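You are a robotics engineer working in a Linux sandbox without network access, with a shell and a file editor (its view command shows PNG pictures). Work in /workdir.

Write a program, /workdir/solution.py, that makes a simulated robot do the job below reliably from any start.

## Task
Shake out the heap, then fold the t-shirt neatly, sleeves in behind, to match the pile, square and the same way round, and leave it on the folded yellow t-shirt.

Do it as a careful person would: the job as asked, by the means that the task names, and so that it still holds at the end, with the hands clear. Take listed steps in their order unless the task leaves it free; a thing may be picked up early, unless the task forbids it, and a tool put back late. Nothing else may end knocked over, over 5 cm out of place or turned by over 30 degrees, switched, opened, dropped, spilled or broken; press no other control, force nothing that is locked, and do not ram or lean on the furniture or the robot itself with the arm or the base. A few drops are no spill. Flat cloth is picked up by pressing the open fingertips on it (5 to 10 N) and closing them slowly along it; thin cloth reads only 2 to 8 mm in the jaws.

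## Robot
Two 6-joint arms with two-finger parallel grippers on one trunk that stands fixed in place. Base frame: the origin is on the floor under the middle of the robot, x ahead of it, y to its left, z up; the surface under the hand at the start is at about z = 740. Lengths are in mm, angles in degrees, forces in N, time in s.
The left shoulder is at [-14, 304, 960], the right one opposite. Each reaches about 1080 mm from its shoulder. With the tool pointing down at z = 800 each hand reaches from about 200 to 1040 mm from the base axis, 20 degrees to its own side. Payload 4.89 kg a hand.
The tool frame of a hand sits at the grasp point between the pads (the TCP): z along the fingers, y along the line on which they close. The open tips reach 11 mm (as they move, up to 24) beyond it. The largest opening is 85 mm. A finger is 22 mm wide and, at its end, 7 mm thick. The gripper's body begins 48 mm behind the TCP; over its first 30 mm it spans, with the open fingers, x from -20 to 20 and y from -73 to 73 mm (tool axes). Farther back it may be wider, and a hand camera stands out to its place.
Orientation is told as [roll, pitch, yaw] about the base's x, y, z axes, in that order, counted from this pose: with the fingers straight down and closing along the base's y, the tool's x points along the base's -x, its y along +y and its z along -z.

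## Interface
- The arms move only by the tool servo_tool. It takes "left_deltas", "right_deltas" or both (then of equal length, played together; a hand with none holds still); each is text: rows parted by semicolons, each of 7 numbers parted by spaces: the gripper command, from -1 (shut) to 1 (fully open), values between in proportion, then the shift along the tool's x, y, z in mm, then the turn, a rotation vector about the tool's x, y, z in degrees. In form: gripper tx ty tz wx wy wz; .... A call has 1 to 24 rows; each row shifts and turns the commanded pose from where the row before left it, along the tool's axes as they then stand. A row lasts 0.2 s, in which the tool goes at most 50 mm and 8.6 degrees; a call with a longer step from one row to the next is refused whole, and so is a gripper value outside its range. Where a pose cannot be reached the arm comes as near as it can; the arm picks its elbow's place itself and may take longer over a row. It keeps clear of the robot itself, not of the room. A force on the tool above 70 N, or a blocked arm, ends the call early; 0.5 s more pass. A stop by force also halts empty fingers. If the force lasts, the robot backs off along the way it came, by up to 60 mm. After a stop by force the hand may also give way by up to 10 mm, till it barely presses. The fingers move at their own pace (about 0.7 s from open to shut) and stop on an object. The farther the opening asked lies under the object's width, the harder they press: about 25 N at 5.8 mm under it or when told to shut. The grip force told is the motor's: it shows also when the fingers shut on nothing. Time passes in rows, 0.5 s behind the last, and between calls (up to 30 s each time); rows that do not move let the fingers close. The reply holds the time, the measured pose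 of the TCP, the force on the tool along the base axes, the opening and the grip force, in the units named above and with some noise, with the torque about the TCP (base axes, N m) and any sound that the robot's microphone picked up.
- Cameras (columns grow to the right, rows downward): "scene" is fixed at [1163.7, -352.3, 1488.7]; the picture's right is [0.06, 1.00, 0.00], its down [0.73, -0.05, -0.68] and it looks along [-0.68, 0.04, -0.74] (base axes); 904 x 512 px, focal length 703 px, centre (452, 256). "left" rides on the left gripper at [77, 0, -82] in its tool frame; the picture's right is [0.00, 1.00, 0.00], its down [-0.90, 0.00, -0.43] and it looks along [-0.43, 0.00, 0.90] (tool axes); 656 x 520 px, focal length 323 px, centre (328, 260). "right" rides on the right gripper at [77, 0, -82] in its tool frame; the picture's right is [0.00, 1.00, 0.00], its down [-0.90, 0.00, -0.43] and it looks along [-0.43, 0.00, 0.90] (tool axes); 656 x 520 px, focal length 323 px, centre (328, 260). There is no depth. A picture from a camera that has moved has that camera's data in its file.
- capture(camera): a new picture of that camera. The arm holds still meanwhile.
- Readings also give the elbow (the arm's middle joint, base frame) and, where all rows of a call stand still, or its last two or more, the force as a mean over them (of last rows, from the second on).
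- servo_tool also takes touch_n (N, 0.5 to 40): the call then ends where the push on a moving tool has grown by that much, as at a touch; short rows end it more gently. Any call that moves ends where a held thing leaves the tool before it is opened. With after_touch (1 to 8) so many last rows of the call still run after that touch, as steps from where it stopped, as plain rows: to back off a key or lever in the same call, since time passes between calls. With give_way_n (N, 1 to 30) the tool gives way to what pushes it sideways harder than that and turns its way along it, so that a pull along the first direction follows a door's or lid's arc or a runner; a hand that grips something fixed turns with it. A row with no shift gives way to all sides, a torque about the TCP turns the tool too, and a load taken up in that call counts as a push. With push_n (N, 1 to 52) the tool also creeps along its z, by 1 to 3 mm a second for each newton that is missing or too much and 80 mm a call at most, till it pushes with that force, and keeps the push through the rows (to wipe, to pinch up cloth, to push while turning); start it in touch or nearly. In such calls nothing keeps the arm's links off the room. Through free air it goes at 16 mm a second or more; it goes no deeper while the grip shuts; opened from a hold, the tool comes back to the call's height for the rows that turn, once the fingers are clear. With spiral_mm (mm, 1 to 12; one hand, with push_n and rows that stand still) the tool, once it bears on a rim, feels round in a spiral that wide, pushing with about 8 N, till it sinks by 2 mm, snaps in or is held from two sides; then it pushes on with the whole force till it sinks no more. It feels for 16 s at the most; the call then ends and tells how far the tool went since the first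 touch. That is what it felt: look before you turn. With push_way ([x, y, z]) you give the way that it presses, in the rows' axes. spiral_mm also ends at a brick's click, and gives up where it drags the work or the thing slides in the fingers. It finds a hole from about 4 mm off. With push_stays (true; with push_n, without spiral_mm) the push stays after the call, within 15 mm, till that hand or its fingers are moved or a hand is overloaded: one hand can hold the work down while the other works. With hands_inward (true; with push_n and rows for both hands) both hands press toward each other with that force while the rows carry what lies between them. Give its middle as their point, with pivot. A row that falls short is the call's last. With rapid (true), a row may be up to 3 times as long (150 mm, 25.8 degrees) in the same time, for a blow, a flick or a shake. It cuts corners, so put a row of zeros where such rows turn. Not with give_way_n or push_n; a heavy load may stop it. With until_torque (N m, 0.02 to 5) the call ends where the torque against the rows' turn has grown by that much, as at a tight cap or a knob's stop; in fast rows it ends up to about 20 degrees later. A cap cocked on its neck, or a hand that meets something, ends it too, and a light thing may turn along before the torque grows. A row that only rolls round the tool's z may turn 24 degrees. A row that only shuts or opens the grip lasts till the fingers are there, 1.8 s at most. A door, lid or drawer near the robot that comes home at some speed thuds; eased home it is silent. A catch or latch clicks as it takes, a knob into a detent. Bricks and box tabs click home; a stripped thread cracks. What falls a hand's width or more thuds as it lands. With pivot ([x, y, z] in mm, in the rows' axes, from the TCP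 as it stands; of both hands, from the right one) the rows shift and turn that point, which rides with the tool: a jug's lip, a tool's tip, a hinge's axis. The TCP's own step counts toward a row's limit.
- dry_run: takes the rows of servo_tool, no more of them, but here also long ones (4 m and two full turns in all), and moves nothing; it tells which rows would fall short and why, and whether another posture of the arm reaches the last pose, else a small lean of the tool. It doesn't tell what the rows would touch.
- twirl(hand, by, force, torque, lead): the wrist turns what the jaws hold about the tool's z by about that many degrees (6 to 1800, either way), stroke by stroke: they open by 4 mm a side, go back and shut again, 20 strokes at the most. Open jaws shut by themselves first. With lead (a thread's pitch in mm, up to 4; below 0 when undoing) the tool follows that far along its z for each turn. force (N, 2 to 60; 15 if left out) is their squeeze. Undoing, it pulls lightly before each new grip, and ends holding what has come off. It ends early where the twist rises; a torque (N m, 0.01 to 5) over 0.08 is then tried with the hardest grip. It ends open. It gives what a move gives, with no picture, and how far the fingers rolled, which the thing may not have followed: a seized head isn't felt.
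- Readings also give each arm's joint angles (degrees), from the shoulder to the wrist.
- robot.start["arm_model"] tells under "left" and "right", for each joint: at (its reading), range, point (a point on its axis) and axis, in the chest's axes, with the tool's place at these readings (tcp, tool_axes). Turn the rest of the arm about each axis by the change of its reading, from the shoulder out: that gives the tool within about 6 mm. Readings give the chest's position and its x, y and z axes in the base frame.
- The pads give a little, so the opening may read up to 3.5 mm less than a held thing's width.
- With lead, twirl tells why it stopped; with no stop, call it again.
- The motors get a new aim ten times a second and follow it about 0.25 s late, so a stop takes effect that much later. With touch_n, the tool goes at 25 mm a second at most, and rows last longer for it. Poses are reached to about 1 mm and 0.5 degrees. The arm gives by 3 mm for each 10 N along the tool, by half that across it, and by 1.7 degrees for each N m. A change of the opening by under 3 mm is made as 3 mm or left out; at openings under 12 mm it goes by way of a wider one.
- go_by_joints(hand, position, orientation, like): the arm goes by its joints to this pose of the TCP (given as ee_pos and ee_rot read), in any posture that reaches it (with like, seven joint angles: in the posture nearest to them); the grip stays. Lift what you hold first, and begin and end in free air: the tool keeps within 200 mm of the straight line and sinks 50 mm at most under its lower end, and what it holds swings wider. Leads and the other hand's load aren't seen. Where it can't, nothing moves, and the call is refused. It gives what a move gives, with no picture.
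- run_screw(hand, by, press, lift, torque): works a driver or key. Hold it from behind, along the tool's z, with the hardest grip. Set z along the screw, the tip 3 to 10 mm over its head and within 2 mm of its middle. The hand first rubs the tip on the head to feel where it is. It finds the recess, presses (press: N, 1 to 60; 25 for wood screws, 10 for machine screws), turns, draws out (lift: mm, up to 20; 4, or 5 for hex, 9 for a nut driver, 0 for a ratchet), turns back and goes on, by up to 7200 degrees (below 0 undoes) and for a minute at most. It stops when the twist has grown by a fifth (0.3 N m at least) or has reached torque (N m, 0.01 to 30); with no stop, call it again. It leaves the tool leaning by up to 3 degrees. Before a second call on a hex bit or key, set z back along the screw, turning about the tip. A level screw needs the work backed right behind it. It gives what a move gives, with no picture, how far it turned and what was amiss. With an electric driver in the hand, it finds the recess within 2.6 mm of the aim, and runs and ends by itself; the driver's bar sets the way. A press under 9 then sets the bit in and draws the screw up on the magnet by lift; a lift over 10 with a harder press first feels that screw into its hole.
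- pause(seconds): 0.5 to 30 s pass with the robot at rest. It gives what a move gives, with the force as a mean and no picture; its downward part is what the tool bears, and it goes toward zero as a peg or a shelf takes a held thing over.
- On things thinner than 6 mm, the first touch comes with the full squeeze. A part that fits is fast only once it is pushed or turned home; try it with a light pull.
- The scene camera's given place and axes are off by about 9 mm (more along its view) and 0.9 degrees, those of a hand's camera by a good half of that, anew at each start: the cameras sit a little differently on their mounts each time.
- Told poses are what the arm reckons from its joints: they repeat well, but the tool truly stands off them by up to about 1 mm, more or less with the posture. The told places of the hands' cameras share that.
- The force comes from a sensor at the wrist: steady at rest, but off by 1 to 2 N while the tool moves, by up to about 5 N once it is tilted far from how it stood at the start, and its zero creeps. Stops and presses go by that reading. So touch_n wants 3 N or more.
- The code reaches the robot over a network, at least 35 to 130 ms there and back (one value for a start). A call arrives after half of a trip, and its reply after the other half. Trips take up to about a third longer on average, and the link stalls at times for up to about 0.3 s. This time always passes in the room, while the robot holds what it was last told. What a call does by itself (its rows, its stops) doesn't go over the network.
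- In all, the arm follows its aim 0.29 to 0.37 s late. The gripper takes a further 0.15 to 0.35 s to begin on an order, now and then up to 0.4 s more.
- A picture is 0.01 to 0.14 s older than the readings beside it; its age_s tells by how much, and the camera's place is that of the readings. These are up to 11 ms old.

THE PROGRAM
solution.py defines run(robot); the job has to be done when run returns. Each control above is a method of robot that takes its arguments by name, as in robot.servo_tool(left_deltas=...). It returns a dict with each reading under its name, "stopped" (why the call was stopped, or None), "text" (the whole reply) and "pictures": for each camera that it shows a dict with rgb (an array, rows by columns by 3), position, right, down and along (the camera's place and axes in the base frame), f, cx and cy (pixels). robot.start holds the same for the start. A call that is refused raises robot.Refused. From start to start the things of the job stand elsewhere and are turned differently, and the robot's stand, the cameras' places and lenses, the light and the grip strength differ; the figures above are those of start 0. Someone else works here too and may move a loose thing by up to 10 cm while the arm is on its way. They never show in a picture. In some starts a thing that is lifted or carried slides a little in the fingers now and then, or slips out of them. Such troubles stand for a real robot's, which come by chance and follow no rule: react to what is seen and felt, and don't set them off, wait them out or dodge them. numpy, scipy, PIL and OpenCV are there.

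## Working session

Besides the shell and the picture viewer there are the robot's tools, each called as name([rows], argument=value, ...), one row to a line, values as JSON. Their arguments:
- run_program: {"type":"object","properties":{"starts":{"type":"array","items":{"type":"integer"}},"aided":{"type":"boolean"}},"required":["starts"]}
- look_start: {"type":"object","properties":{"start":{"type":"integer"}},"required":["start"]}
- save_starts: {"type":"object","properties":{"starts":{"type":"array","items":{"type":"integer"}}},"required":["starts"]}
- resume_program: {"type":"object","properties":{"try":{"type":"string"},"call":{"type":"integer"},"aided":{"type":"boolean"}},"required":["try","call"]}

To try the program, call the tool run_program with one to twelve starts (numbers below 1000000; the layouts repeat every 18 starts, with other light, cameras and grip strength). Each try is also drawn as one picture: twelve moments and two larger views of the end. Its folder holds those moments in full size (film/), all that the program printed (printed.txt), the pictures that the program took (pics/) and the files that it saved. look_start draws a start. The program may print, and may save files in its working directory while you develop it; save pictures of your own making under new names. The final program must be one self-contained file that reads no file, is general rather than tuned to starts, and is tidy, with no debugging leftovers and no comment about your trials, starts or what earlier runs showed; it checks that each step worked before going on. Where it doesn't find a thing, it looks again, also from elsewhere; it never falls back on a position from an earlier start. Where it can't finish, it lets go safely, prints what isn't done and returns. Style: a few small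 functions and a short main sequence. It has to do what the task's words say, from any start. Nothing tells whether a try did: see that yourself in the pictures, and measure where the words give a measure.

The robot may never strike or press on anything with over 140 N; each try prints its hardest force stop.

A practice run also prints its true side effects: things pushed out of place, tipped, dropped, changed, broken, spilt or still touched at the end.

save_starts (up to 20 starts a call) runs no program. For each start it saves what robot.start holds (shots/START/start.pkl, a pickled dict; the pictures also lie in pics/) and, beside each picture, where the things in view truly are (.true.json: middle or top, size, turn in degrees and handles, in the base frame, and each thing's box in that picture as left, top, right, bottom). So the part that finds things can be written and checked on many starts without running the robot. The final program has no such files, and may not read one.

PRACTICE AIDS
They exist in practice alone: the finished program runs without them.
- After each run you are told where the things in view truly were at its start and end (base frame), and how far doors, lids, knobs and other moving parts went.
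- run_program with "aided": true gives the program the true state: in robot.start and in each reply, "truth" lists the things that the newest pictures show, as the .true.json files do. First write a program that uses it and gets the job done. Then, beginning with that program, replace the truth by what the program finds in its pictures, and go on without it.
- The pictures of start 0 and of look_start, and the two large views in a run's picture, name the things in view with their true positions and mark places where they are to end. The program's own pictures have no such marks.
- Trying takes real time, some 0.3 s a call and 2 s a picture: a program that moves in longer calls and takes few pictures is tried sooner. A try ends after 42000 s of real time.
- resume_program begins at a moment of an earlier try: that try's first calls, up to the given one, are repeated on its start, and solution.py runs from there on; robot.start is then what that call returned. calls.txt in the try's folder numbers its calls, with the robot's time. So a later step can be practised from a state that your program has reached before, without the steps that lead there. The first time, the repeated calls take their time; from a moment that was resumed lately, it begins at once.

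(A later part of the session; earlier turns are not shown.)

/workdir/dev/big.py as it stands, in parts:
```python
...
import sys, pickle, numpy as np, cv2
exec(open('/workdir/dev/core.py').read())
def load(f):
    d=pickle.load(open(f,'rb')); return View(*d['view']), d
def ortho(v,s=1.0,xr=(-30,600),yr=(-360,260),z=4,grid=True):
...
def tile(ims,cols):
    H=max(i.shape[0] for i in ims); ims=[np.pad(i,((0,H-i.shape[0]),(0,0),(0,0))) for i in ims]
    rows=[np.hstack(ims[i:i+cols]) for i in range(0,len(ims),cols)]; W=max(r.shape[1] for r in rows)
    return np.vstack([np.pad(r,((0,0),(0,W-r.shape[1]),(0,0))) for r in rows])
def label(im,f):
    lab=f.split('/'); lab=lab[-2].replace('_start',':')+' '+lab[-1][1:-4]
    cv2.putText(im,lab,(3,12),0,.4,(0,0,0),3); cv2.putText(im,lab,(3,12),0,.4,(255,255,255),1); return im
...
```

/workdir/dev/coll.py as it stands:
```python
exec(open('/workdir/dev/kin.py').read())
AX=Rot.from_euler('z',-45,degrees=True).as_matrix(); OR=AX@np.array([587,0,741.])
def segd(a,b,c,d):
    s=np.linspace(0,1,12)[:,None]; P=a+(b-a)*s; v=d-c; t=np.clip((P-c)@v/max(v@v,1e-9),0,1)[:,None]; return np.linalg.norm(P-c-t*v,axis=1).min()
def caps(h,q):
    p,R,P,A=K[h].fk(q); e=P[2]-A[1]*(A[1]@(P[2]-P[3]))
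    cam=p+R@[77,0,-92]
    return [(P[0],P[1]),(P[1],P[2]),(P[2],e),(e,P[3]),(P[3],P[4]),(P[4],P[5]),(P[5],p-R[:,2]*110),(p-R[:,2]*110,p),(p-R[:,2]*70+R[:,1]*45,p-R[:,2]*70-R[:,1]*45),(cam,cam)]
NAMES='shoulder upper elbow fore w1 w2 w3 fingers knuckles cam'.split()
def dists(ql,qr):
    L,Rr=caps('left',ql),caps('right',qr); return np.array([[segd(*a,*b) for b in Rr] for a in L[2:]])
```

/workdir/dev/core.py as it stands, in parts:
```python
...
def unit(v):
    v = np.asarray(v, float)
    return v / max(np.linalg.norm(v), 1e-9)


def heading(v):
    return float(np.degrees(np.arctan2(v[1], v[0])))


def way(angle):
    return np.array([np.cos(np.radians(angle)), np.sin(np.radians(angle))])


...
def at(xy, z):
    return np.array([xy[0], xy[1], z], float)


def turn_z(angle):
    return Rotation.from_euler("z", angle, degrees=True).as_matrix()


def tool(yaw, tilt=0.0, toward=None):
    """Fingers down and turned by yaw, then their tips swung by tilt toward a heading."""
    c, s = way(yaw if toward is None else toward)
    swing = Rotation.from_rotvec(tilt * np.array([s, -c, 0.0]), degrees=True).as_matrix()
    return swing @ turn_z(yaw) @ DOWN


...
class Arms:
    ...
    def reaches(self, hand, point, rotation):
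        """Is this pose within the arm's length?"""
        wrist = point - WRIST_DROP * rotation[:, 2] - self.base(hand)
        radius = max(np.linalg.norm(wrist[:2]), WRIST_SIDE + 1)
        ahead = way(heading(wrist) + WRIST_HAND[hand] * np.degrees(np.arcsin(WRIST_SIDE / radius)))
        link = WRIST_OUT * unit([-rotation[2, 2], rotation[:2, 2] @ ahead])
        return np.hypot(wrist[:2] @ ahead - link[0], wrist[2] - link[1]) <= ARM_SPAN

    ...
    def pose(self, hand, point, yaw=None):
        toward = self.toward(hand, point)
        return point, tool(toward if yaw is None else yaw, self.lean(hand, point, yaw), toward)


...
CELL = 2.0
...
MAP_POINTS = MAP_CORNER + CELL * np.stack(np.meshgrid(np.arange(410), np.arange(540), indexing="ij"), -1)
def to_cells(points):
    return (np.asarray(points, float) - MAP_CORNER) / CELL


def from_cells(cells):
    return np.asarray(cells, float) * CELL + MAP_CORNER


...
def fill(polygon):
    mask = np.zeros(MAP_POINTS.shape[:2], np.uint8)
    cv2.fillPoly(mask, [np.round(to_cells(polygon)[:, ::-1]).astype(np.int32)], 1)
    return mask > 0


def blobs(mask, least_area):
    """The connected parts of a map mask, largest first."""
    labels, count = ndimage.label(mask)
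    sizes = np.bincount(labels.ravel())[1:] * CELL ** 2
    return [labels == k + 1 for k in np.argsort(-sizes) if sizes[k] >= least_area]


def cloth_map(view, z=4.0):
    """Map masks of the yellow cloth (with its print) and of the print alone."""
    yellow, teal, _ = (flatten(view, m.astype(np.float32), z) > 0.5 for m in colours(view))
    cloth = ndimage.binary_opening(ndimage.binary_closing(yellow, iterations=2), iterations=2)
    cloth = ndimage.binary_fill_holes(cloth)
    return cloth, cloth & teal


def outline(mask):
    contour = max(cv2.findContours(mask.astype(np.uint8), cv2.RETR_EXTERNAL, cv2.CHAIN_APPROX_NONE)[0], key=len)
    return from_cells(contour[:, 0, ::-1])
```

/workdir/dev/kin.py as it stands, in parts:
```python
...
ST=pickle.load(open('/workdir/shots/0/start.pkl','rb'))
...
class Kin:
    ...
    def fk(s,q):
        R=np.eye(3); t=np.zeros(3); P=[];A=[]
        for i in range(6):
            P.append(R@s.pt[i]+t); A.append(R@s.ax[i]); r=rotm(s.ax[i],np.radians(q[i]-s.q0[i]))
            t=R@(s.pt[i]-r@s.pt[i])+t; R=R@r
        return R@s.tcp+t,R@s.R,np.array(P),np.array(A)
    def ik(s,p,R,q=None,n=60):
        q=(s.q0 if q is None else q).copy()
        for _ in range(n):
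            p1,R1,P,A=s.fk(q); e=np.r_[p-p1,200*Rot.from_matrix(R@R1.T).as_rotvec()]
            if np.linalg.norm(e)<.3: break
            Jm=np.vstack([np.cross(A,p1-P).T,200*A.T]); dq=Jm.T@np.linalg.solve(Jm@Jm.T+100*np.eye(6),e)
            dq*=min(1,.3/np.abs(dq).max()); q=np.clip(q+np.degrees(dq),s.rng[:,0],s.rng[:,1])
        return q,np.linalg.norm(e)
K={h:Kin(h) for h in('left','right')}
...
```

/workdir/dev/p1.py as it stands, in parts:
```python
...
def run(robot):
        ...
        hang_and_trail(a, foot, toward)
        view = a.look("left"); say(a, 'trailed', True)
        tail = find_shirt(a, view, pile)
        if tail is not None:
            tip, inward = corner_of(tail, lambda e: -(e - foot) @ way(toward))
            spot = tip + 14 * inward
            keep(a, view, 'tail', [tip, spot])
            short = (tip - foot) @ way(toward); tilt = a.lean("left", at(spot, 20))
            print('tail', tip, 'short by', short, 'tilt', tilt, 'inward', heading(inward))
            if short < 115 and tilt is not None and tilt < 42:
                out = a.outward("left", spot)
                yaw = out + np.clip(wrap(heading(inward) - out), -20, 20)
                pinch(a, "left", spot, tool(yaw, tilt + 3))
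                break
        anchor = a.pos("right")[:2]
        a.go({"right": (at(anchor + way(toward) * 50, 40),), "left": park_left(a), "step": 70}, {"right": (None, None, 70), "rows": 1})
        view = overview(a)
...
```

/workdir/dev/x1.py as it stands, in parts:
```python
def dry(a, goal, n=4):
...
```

```bash
cd /workdir; cat > dev/t4.py <<'E'
exec(open('/workdir/dev/coll.py').read())
g={}; exec(open('/workdir/dev/core.py').read(),g); tool=g['tool']
D=sum([pickle.load(open(f'/workdir/runs/011_start{i}/dry.pkl','rb')) for i in (0,1)],[])
q0={'left':np.array([40,45,60,170,80,-10.]),'right':np.array([-43,9,88,97,90,21.])}
r=np.array([70,87,65,50,41,39,49,20,33,30.]); np.set_printoptions(linewidth=200,precision=0,suppress=True); n=0
for G,t in D[:700]:
    q={h:K[h].ik(AX@G[h][0]+OR,AX@G[h][1],q0[h])[0] for h in G}
    gap=(dists(q['left'],q['right'])-r[2:,None]-r[None,:]).min()
    if ('other arm' in t and gap>30) or ('every' in t and gap<-12):
        print(int(gap),G['left'][0],G['right'][0],q['left'],q['right'],t[:4],t[t.find('short by'):][:70]); n+=1
        if n>22: break
E
python3 dev/t4.py
```

```text
82 [ 60.  68. 440.] [531. 142. 440.] [ 50.  49.  28. 112.  77.  15.] [-28.  45.  28.  95.  86. -77.] left short by 27.0 mm and 3.0 degrees; another posture of the arm reaches t
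82 [ 99.  10. 440.] [392.  60. 440.] [ 54.  53.  31. 137.  80.  -5.] [-30.  31.  44.  75.  90.  35.] left short by 6.0 mm and 0.0 degrees; another posture of the arm reaches th
30 [ 69. -95. 300.] [471. -12. 300.] [ 59.  62.  27. 126.  74. -26.] [-37.  37.  56.  93.  90.  23.] left short by 41.0 mm and 3.0 degrees; another posture of the arm reaches t
52 [  6. -95. 440.] [ 303. -230.  440.] [ 61.  51.  27. 114.  76.  15.] [-57.   6.  78.  84.  90. -76.] left short by 15.0 mm and 1.0 degrees; no clear posture reaches the last po
42 [ 41. -80. 440.] [ 489. -278.  440.] [ 60.  53.  28. 124.  82.  14.] [-57.  36.  36.  72.  90. -52.] left short by 55.0 mm and 2.0 degrees; no clear posture reaches the last po
-38 [ -17. -184.  150.] [ 192. -377.  150.] [ 63.  62.  56. 162.  65. -26.] [ -78.    5.  125.  130.   90. -144.] ever h
75 [ 62.  -9. 440.] [492. -59. 440.] [ 52.  52.  27. 119.  67.  12.] [-40.  41.  29.  71.  90.  32.] left short by 42.0 mm and 4.0 degrees; another posture of the arm reaches t
52 [108.  58. 440.] [462. 252. 440.] [ 48.  55.  27. 128.  66.  -9.] [-19.  45.  30.  96.  86. -53.] righ short by 3.0 mm and 1.0 degrees; another posture of the arm reaches th
56 [ 56. -69. 440.] [ 528. -240.  440.] [ 57.  54.  27. 125.  71. -18.] [-54.  41.  29.  74.  89.  32.] left short by 36.0 mm and 2.0 degrees; another posture of the arm reaches t
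59 [ 67.   5. 440.] [450.  35. 440.] [ 52.  52.  29. 121.  68. -19.] [-33.  41.  28.  69.  90.  76.] left short by 25.0 mm and 1.0 degrees; another posture of the arm reaches t
77 [108.  48. 150.] [522. 195. 150.] [ 52.  66.  36. 132.  81. -17.] [-23.  64.  29.  95.  90.  15.] left short by 13.0 mm and 1.0 degrees; another posture of the arm reaches t
93 [107. -15. 440.] [453. -51. 440.] [ 52.  57.  27. 139.  66.  19.] [-39.  35.  39.  73.  90.  81.] left short by 11.0 mm and 1.0 degrees; another posture of the arm reaches t
39 [111. -66. 300.] [462.  95. 300.] [ 57.  65.  27. 139.  74.  -7.] [-29.  43.  46.  88.  90.  18.] left short by 40.0 mm and 2.0 degrees; another posture of the arm reaches t
71 [ 65. -66. 440.] [ 496. -245.  440.] [ 56.  55.  26. 128.  69.  20.] [-55.  38.  33.  71.  90. -11.] left short by 45.0 mm and 4.0 degrees; another posture of the arm reaches t
51 [138.  49. 300.] [577. 202. 300.] [ 50.  63.  28. 133.  75.  -3.] [-25.  58.  26. 106.  87.  64.] left short by 22.0 mm and 1.0 degrees; another posture of the arm reaches t
100 [129.  48. 150.] [627. 117. 150.] [ 52.  71.  27. 129.  81.   6.] [-31.  66.  30. 111.  88.  17.] left short by 8.0 mm and 1.0 degrees; another posture of the arm reaches th
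127 [ 60.  23. 440.] [ 515. -172.  440.] [ 52.  50.  31. 119.  72.  12.] [-49.  41.  28.  71.  90.  34.] left short by 6.0 mm and 1.0 degrees; another posture of the arm reaches th
98 [ 80. 101. 440.] [566. 163. 440.] [ 51.  47.  37. 128.  88.  25.] [-28.  48.  28. 106.  85.  58.] righ short by 24.0 mm and 2.0 degrees; another posture of the arm reaches t
```

```bash
cd /workdir; cat > dev/t4.py <<'E'
exec(open('/workdir/dev/coll.py').read())
g={}; exec(open('/workdir/dev/core.py').read(),g); tool=g['tool']
from scipy.optimize import minimize
D=sum([pickle.load(open(f'/workdir/runs/011_start{i}/dry.pkl','rb')) for i in (0,1)],[])
q0={'left':np.array([40,45,60,170,80,-10.]),'right':np.array([-43,9,88,97,90,21.])}
qr=K['right'].ik(AX@[350,-150,300]+OR,AX@tool(-19),q0['right'])[0]; ql=K['left'].ik(AX@[0,200,250]+OR,AX@tool(-19,45),q0['left'])[0]
np.set_printoptions(linewidth=200,precision=0,suppress=True); X=[];Y=[]
for G,t in D:
    if 'body' in t: continue
    q={h:K[h].ik(AX@G[h][0]+OR,AX@G[h][1],q0[h])[0] for h in G}
    X.append([dists(q['left'],q['right']),dists(q['left'],qr),dists(ql,q['right'])]); Y.append(['left hand would' in t,'right hand would' in t])
X=np.array(X);Y=np.array(Y); pickle.dump((X,Y),open('/tmp/xy.pkl','wb'))
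r0=np.array([70,87,65,50,41,39,49,20,33,30.])
G=(X-r0[2:,None]-r0[None,:]).reshape(len(X),3,-1).min(2)
for h in (0,1):
    for k in range(3): print(h,k,min(((G[:,k]<th)!=Y[:,h]).sum() for th in range(-20,40,4)),Y[:,h].sum())
E
python3 dev/t4.py
```

```text
0 0 86 313
0 1 126 313
0 2 313 313
1 0 125 224
1 1 158 224
1 2 224 224
```

```bash
cd /workdir; cat > dev/t4.py <<'E'
exec(open('/workdir/dev/coll.py').read())
g={}; exec(open('/workdir/dev/core.py').read(),g); tool=g['tool']
D=sum([pickle.load(open(f'/workdir/runs/011_start{i}/dry.pkl','rb')) for i in (0,1)],[])
q0={'left':np.array([40,45,60,170,80,-10.]),'right':np.array([-43,9,88,97,90,21.])}
np.set_printoptions(linewidth=200,precision=0,suppress=True); X=[];Y=[];Q=[]
def pts(h,q):
    p,R,P,A=K[h].fk(q); return P,A
for G,t in D:
    if 'body' in t: continue
    q={h:K[h].ik(AX@G[h][0]+OR,AX@G[h][1],q0[h])[0] for h in G}; Q.append((q['left'],q['right'])); X.append(dists(q['left'],q['right'])); Y.append('other arm' in t)
X=np.array(X);Y=np.array(Y);Q=np.array(Q); pickle.dump((X,Y,Q),open('/tmp/xy.pkl','wb'))
r0=np.array([70,87,65,50,41,39,49,20,33,30.])
G=(X-r0[2:,None]-r0[None,:]).reshape(len(X),-1).min(1); s=G>10
# which single distance separates the rest best
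res=[]
for i in range(8):
    for j in range(10):
        d=X[s,i,j]; res.append(min((((d<th)!=Y[s]).sum(),NAMES[i+2],NAMES[j],int(th)) for th in np.percentile(d,np.arange(0,30,.5))))
print(Y[s].sum(),sorted(res)[:6])
for h in (0,1):
    for k in range(6): print(h,k,np.percentile(Q[s&Y,h,k],[0,10,50,90,100]),np.percentile(Q[s&~Y,h,k],[0,10,50,90,100]))
print(K['right'].fk(Q[s&Y][0,1])[2]@AX-[587,0,741]); print(K['left'].fk(Q[s&Y][0,0])[2]@AX-[587,0,741])
E
python3 dev/t4.py
```

```text
65 [(np.int64(38), 'fingers', 'elbow', 258), (np.int64(39), 'w3', 'elbow', 251), (np.int64(41), 'w2', 'elbow', 253), (np.int64(44), 'cam', 'elbow', 293), (np.int64(44), 'knuckles', 'elbow', 228), (np.int64(57), 'cam', 'fore', 261)]
0 0 [46. 50. 54. 61. 65.] [39. 44. 53. 60. 68.]
0 1 [43. 49. 57. 68. 78.] [42. 52. 67. 80. 88.]
0 2 [26. 26. 28. 40. 55.] [26. 26. 35. 58. 71.]
0 3 [105. 114. 130. 146. 168.] [100. 123. 145. 168. 189.]
0 4 [32. 61. 75. 90. 92.] [32. 59. 75. 88. 92.]
0 5 [-63. -19.   5.  25.  40.] [-62. -29.  -3.  22.  40.]
1 0 [-92. -71. -32. -21. -17.] [-90. -61. -39. -21. -11.]
1 1 [-27.   6.  41.  64.  78.] [-33.   5.  31.  55.  84.]
1 2 [ 26.  27.  39.  79. 105.] [ 26.  40.  88. 119. 155.]
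1 3 [ 69.  73.  84. 106. 158.] [ 68.  84. 119. 145. 162.]
1 4 [83. 86. 90. 90. 90.] [83. 90. 90. 90. 90.]
1 5 [-104.  -71.   20.   65.  118.] [-131.  -68.   19.   80.  155.]
[[-248. -255.  219.]
 [-288. -123.  219.]
 [  39. -159.  518.]
 [ 399.  -48.  627.]
 [ 361.   74.  627.]
 [ 483.  118.  572.]]
[[-842.  339.  219.]
 [-854.  202.  219.]
 [-520.  304.  495.]
 [-139.  270.  578.]
 [-150.  143.  578.]
 [ -15.  108.  554.]]
```

```bash
cd /workdir; cat > dev/t5.py <<'E'
exec(open('/workdir/dev/coll.py').read())
from scipy.optimize import minimize
X,Y,Q=pickle.load(open('/tmp/xy.pkl','rb')); np.set_printoptions(linewidth=200,precision=0,suppress=True)
LP=[];RF=[]
for ql,qr in Q:
    c=caps('left',ql); LP.append([c[3][0]*.3+c[3][1]*.7,c[4][0],c[5][0],c[6][0],c[6][1],c[8][0],c[8][1],c[7][1],c[9][0]])
    p,R,P,A=K['right'].fk(qr); u=unit(P[2]-P[1]); RF.append([P[1],u,A[1],np.cross(u,A[1])])
LP=np.array(LP);RF=np.array(RF); loc=np.einsum('nkd,njd->nkj',LP-RF[:,:1],RF[:,1:])
def gap(v):
    rl=v[:9]; d=[]
    for k in range(3):
        c=v[9+4*k:13+4*k]; d.append((np.linalg.norm(loc-c[:3],axis=2)-c[3]-rl).min(1))
    t=np.clip(loc[...,0],0,425); d.append((np.sqrt((loc[...,0]-t)**2+(loc[...,1]-v[21])**2+loc[...,2]**2)-v[22]-rl).min(1))
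    return np.min(d,0)
v0=np.array([45,50,50,50,45,30,30,20,35, 425,0,0,130, 212,0,0,90, 0,0,0,100, 0,80.])
def loss(v,w): g=gap(v); return (1/(1+np.exp(np.clip(np.where(Y,-g,g)/w,-30,30)))).sum()+((v-v0)**2).sum()/3000
v=v0
for w in (12,5): v=minimize(loss,v,args=(w,),method='BFGS').x
g=gap(v); print(v,((g<0)!=Y).sum()); print(np.sort(g[~Y])[:25]); print(np.sort(g[Y])[-25:]); np.save('/workdir/dev/coll.npy',v)
E
python3 dev/t5.py
```

```text
Traceback (most recent call last):
  File "/workdir/dev/t5.py", line 7, in <module>
    p,R,P,A=K['right'].fk(qr); u=unit(P[2]-P[1]); RF.append([P[1],u,A[1],np.cross(u,A[1])])
                                 ^^^^
NameError: name 'unit' is not defined
```

```bash
cd /workdir; sed -i '1a unit=lambda v:v/np.linalg.norm(v)' dev/t5.py; python3 dev/t5.py
```

```text
[ 45.  50.  44.  44.  41.  30.  16.  20.  31. 357. -21.   2. 121. 230.  -7.  11.  76. -35. -20.  13. 101. -12.  69.] 44
[-100.  -77.  -75.  -75.  -55.  -39.  -21.  -21.  -20.  -17.   -9.   -9.   -8.   -8.   -6.   -6.   -5.   -5.   -5.   -3.   -3.   -1.   -0.    0.    1.]
[-2. -2. -1. -1.  1.  2.  2.  4.  5.  6.  7.  7.  8.  8.  9. 10. 11. 11. 12. 14. 18. 22. 30. 31. 32.]
```

```bash
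cd /workdir; cat >> dev/coll.py <<'E'
CV=np.load('/workdir/dev/coll.npy')
def clearance(ql,qr):
    c=caps('left',ql); LP=np.array([c[3][0]*.3+c[3][1]*.7,c[4][0],c[5][0],c[6][0],c[6][1],c[8][0],c[8][1],c[7][1],c[9][0]])
    p,R,P,A=K['right'].fk(qr); u=(P[2]-P[1])/np.linalg.norm(P[2]-P[1]); loc=(LP-P[1])@np.array([u,A[1],np.cross(u,A[1])]).T; v=CV; rl=v[:9]
    d=[(np.linalg.norm(loc-v[9+4*k:12+4*k],axis=1)-v[12+4*k]-rl).min() for k in range(3)]
    t=np.clip(loc[:,0],0,425); d.append((np.sqrt((loc[:,0]-t)**2+(loc[:,1]-v[21])**2+loc[:,2]**2)-v[22]-rl).min())
    r=np.array([70,65,65,50,50,50,45,15,30,30.]); R=caps('right',qr)
    d.append(min(segd(*c[i],*R[j])-r[i]-r[j] for i in range(4,10) for j in range(3,10)))
    return min(d)
E
cat > dev/t6.py <<'E'
exec(open('/workdir/dev/coll.py').read())
g={}; exec(open('/workdir/dev/core.py').read(),g); tool=g['tool']; way=g['way']; at=g['at']
class R0: start=ST
a=g['Arms'](R0); a.axes=AX; a.origin=OR
q0={'left':np.array([40,45,60,170,80,-10.]),'right':np.array([-43,9,88,97,90,21.])}
for z in (430,38):
  for th in (-15,-28):
    for span in (220,490):
      out=[]
      for x,y in ((60,-130),(60,-170),(30,-190),(60,-200),(30,-230),(0,-260)):
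        p=np.array([x,y,z]); q=at(p[:2]+span*way(th),z); qr=K['right'].ik(AX@q+OR,AX@a.pose('right',q,th)[1],q0['right'])[0]; best=(-999,0,0)
        for tw in (-45,-55,-65,-75):
            for tilt in (45,55,65,75,85):
                R=tool(tw,tilt)
                if not a.reaches('left',p,R) or (z<100 and tilt>66): continue
                ql,e=K['left'].ik(AX@p+OR,AX@R,q0['left'])
                if e<1: best=max(best,(int(clearance(ql,qr)),tw,tilt))
        out.append('%d,%d:%s'%(x,y,best))
      print(z,th,span,*out)
E
python3 dev/t6.py | tr -d ' ' | sed 's/)/) /g'
```

```text
430-1522060,-130:(112,-55,75) 60,-170:(53,-45,85) 30,-190:(61,-55,85) 60,-200:(-999,0,0) 30,-230:(-19,-45,75) 0,-260:(-22,-55,75) 
430-1549060,-130:(-40,-45,85) 60,-170:(-59,-45,85) 30,-190:(-61,-55,65) 60,-200:(-999,0,0) 30,-230:(-71,-45,75) 0,-260:(-85,-45,75) 
430-2822060,-130:(114,-55,75) 60,-170:(51,-45,85) 30,-190:(58,-55,85) 60,-200:(-999,0,0) 30,-230:(-21,-45,75) 0,-260:(-25,-55,75) 
430-2849060,-130:(0,-55,75) 60,-170:(-34,-45,75) 30,-190:(-44,-55,65) 60,-200:(-999,0,0) 30,-230:(-77,-45,75) 0,-260:(-76,-45,65) 
38-1522060,-130:(124,-55,65) 60,-170:(89,-45,65) 30,-190:(93,-65,65) 60,-200:(-999,0,0) 30,-230:(35,-45,65) 0,-260:(23,-55,65) 
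38-1549060,-130:(144,-65,65) 60,-170:(90,-45,65) 30,-190:(96,-65,65) 60,-200:(-999,0,0) 30,-230:(43,-45,65) 0,-260:(36,-55,65) 
38-2822060,-130:(125,-65,65) 60,-170:(82,-45,65) 30,-190:(85,-65,65) 60,-200:(-999,0,0) 30,-230:(33,-45,65) 0,-260:(14,-55,65) 
38-2849060,-130:(134,-65,65) 60,-170:(80,-45,65) 30,-190:(83,-65,65) 60,-200:(-999,0,0) 30,-230:(40,-45,65) 0,-260:(26,-55,65) 
```

```bash
cd /workdir; cat > dev/t6.py <<'E'
exec(open('/workdir/dev/coll.py').read())
g={}; exec(open('/workdir/dev/core.py').read(),g); tool=g['tool']; way=g['way']; at=g['at']; heading=g['heading']
class R0: start=ST
a=g['Arms'](R0); a.axes=AX; a.origin=OR
q0={'left':np.array([40,45,60,170,80,-10.]),'right':np.array([-43,9,88,97,90,21.])}
def best(p,q,ry,rt=None):
    qr=K['right'].ik(AX@q+OR,AX@(a.pose('right',q,ry)[1] if rt is None else rt),q0['right'])[0]; b=(-999,0,0); out=heading(p[:2]-[-842,339])
    for d in (0,15,30,45):
        ok=[t for t in range(25,90 if p[2]>100 else 62,5) if a.reaches('left',p,tool(out-d,t))]
        for t in ok[:1]+ok[3:4]:
            ql,e=K['left'].ik(AX@p+OR,AX@tool(out-d,t),q0['left'])
            if e<1: b=max(b,(int(clearance(ql,qr)),d,t))
    return '%4d/%d/%d'%b
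print('picks')
for L in ((45,-150),(80,-80),(100,20),(140,160)):
    print(L,*['%s:%s'%(R,best(at(L,22),at(R,22),0)) for R in ((200,150),(400,120),(300,-20),(200,-150),(450,-250),(100,-250))])
print('long span')
for th in (-10,-20,-30):
  for z in (340,260,150):
    print(th,z,*['%s:%s'%(L,best(at(L,z),at(L+480*way(th),z),th)) for L in ((0,-100),(50,-130),(50,-80),(60,0),(70,80),(100,180))])
print('long span, right leaning out')
for th in (-10,-20):
  for z in (340,):
    print(th,z,*['%s:%s'%(L,best(at(L,z),at(L+480*way(th),z),th,tool(th,45,0))) for L in ((0,-100),(50,-130),(50,-80),(60,0),(70,80),(100,180))])
    print(th,z,*['%s:%s'%(L,best(at(L,z),at(L+480*way(th),z),th,tool(th,50,45))) for L in ((0,-100),(50,-130),(50,-80),(60,0),(70,80),(100,180))])
E
python3 dev/t6.py | sed 's/, /,/g'
```

```text
picks
(45,-150) (200,150): 142/30/55 (400,120): 131/30/55 (300,-20): 116/30/55 (200,-150):  54/15/50 (450,-250): 100/30/55 (100,-250):  59/30/55
(80,-80) (200,150): 116/15/50 (400,120): 176/30/55 (300,-20): 103/15/50 (200,-150):  78/30/55 (450,-250): 154/30/55 (100,-250):  99/30/55
(100,20) (200,150):  37/0/40 (400,120): 168/30/45 (300,-20): 113/15/40 (200,-150): 129/45/55 (450,-250): 239/45/55 (100,-250): 190/45/55
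(140,160) (200,150):  13/45/55 (400,120): 163/30/45 (300,-20): 173/45/55 (200,-150): 235/45/55 (450,-250): 344/45/55 (100,-250): 328/45/55
long span
-10 340 (0,-100):  19/45/55 (50,-130):  -4/30/65 (50,-80):  41/45/70 (60,0):  63/45/60 (70,80):  82/45/55 (100,180): 143/45/55
-10 260 (0,-100):  37/45/45 (50,-130):  54/45/70 (50,-80):  70/45/60 (60,0): 104/45/50 (70,80): 126/45/45 (100,180): 155/45/50
-10 150 (0,-100):  72/45/40 (50,-130): 100/45/60 (50,-80): 111/45/50 (60,0): 140/45/40 (70,80): 173/45/40 (100,180): 172/45/40
-20 340 (0,-100):  31/45/55 (50,-130):  12/30/65 (50,-80):  64/45/70 (60,0): 105/45/60 (70,80): 139/45/55 (100,180): 171/45/55
-20 260 (0,-100):  42/45/45 (50,-130):  61/45/70 (50,-80):  82/45/60 (60,0): 125/45/50 (70,80): 171/45/45 (100,180): 197/45/50
-20 150 (0,-100):  72/45/40 (50,-130): 100/45/60 (50,-80): 115/45/50 (60,0): 154/45/40 (70,80): 203/45/40 (100,180): 238/45/40
-30 340 (0,-100):  42/45/55 (50,-130):  27/30/65 (50,-80):  80/45/70 (60,0): 131/45/60 (70,80): 181/45/55 (100,180): 221/45/55
-30 260 (0,-100):  47/45/45 (50,-130):  68/45/70 (50,-80):  92/45/60 (60,0): 141/45/50 (70,80): 194/45/45 (100,180): 259/45/50
-30 150 (0,-100):  59/45/40 (50,-130):  95/45/60 (50,-80): 112/45/50 (60,0): 158/45/40 (70,80): 214/45/40 (100,180): 285/45/40
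long span,right leaning out
-10 340 (0,-100):  54/45/55 (50,-130):  51/30/65 (50,-80):  91/45/70 (60,0): 130/45/60 (70,80): 154/45/55 (100,180): 171/45/55
-10 340 (0,-100):  47/45/55 (50,-130):  38/30/65 (50,-80):  87/45/70 (60,0): 135/45/60 (70,80): 183/45/55 (100,180): 221/45/55
-20 340 (0,-100):  56/45/55 (50,-130):  52/30/65 (50,-80):  97/45/70 (60,0): 145/45/60 (70,80): 193/45/55 (100,180): 225/45/55
-20 340 (0,-100):  52/45/55 (50,-130):  43/30/65 (50,-80):  94/45/70 (60,0): 147/45/60 (70,80): 203/45/55 (100,180): 268/45/55
```

```bash
cd /workdir; cat > dev/shirt.py <<'E'


# ---------------------------------------------------------------- the shirt's cut
# Half of its outline when flat: u across from the middle, v up from the hem; each edge has a name.
CUT = [((0, 0), "hem"), ((149, 0), "side"), ((149, 258), "sleeve"), ((187, 243), "sleeve"), ((240, 326), "arm"),
       ((126, 388), "shoulder"), ((52, 428), "neck"), ((30, 414), "neck"), ((0, 409), None)]
BODY, ARMPIT, LENGTH = 149.0, 258.0, 428.0


def cut_samples(spacing=8.0):
    """Points along the flat outline, with their outward normals and the names of their edges."""
    points, normals, names = [], [], []
    for (start, name), (end, _) in zip(CUT, CUT[1:]):
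        edge = np.subtract(end, start)
        count = int(round(np.linalg.norm(edge) / spacing))
        for side in (-1, 1):
            points += [(start + edge * (k + 0.5) / count) * (side, 1) for k in range(count)]
            normals += [unit([edge[1] * side, -edge[0]])] * count
            names += [name] * count
    return np.array(points), np.array(normals), np.array(names)


CUT_POINTS, CUT_NORMALS, CUT_NAMES = cut_samples()
CUT_WEIGHTS = np.select([CUT_NAMES == "sleeve", CUT_NAMES == "arm", np.isin(CUT_NAMES, ("neck", "shoulder"))], [0.4, 0.6, 1.5], 1.0)
CUT_POLYGON = np.array([p for p, _ in CUT] + [(-u, v) for (u, v), _ in CUT[-2:0:-1]], float)
CUT_MIDDLE = np.array([0.0, 220.0])


class Shirt:
    """The cloth on the map, with the flat cut laid over it where its edges agree best."""

    def __init__(self, mask, printed):
        self.mask, self.edge = mask, outline(mask)
        self.front_up = (printed & mask).sum() * CELL ** 2 > 250
        depth = CELL * (ndimage.distance_transform_edt(~mask) - ndimage.distance_transform_edt(mask))
        self.depth = cv2.GaussianBlur(depth, (0, 0), 1.5)
        self.slope = np.gradient(self.depth, CELL)
        self.pose = max((self.refine(pose) for pose in self.guesses()), key=self.merit)

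    def guesses(self, coarse=3, reach=55):
        size = CELL * coarse
        cells = cv2.blur(self.mask.astype(np.float32), (coarse, coarse))[::coarse, ::coarse]
        kernel = np.zeros((2 * reach + 1,) * 2, np.float32)
        for sign in (-1, 1):
            spots = np.round((CUT_POINTS - CUT_MIDDLE + sign * 7 * CUT_NORMALS) / size).astype(int) + reach
            np.add.at(kernel, tuple(spots.T), -sign * CUT_WEIGHTS)
        inside = np.round((CUT_POLYGON - CUT_MIDDLE) / size + reach).astype(np.int32)[:, ::-1]
        kernel = cv2.GaussianBlur(kernel, (0, 0), 0.9) + cv2.fillPoly(np.zeros_like(kernel), [inside], 0.025)
        found = []
        for angle in range(0, 360, 5):
            turned = cv2.warpAffine(kernel, cv2.getRotationMatrix2D((reach, reach), angle, 1.0), kernel.shape)
            _, score, _, (col, row) = cv2.minMaxLoc(cv2.filter2D(cells, -1, turned, borderType=cv2.BORDER_CONSTANT))
            found.append((score, (*from_cells([row * coarse, col * coarse]), angle)))
        peaks = [f for k, f in enumerate(found) if f[0] >= max(found[k - 1][0], found[(k + 1) % len(found)][0])]
        return [np.array(pose, float) for _, pose in sorted(peaks, reverse=True)[:5]]

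    def place(self, points, pose=None):
        """From the cut's coordinates to the map."""
        pose = self.pose if pose is None else pose
        return (np.asarray(points, float) - CUT_MIDDLE) @ turn_z(pose[2])[:2, :2].T + pose[:2]

    def own(self, points):
        """From the map to the cut's coordinates."""
        return (np.asarray(points, float) - self.pose[:2]) @ turn_z(self.pose[2])[:2, :2] + CUT_MIDDLE

    def misfit(self, pose):
        """Per sample of the cut: how far it lies outside the cloth's edge, and whether that edge runs its way."""
        cells = to_cells(self.place(CUT_POINTS, pose)).T
        gap, sx, sy = (ndimage.map_coordinates(field, cells, order=1, mode="nearest") for field in (self.depth, *self.slope))
        normals = CUT_NORMALS @ turn_z(pose[2])[:2, :2].T
        return gap, sx * normals[:, 0] + sy * normals[:, 1] > 0.7 * np.hypot(sx, sy)

    def refine(self, pose):
        gap, parallel = self.misfit(pose)
        weights = CUT_WEIGHTS * (parallel & (abs(gap) < 25))
        return least_squares(lambda p: np.r_[weights * self.misfit(p)[0], 0.05 * (p - pose)], pose,
                             loss="cauchy", f_scale=5.0, max_nfev=12).x

    def merit(self, pose):
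        gap, parallel = self.misfit(pose)
        stray = (self.mask & ~fill(self.place(CUT_POLYGON, pose))).sum() * CELL ** 2
        return (CUT_WEIGHTS * parallel * np.exp(-(gap / 9) ** 2)).sum() - stray / 1000

    def shows(self, name, within=11.0, below=LENGTH):
        """The share of this edge of the cut that is an edge of the cloth, on the worse side."""
        gap, parallel = self.misfit(self.pose)
        chosen = (CUT_NAMES == name) & (CUT_POINTS[:, 1] <= below)
        return min((parallel & (abs(gap) < within))[chosen & (CUT_POINTS[:, 0] * side > 0)].mean() for side in (-1, 1))
E
cat > dev/fit.py <<'E'
#!/usr/bin/env python3
# fit.py out cols scale pkl...
__name__='x'; exec(open('/workdir/dev/big.py').read()); exec(open('/workdir/dev/shirt.py').read())
import time
ims=[]; s=float(sys.argv[3])
for f in sys.argv[4:]:
    v,d=load(f); cloth,pr=cloth_map(v); m=blobs(cloth&(MAP_POINTS[...,1]<270)&(MAP_POINTS[...,0]<700),3000)[0]
    t=time.process_time(); S=Shirt(m,pr); t=time.process_time()-t
    im=ortho(v,s,grid=False); px=lambda p:(np.stack([260-p[...,1],600-p[...,0]],-1)*s).round().astype(np.int32)
    gap,par=S.misfit(S.pose)
    for p,g,q in zip(px(S.place(CUT_POINTS)),gap,par): cv2.circle(im,tuple(map(int,p)),1,(0,160,0) if q and abs(g)<11 else (0,0,255),-1)
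    txt='h%.1f s%.1f/%.1f sh%.1f n%.1f m%.0f A%.0f %s'%(S.shows('hem'),S.shows('side',below=100),S.shows('side'),S.shows('shoulder'),S.shows('neck'),S.merit(S.pose),m.sum()*4/1000,'UP' if S.front_up else '')
    cv2.putText(im,txt,(3,26),0,.38,(0,0,0),3); cv2.putText(im,txt,(3,26),0,.38,(255,255,255),1); ims.append(label(im,f))
print('cpu',t); cv2.imwrite(sys.argv[1],tile(ims,int(sys.argv[2])))
E
python3 dev/fit.py dev/m0.png 6 0.5 $(ls runs/010_start{0,1,3,5,7,8}/k*_{tee,flat,flat2}.pkl 2>/dev/null| sort -V) runs/010_start{3,5,6,8}/k*_diag.pkl runs/007_start13/k060*.pkl runs/010_start4/k*_flat.pkl
```

```text
cpu 0.16725263000000012
```

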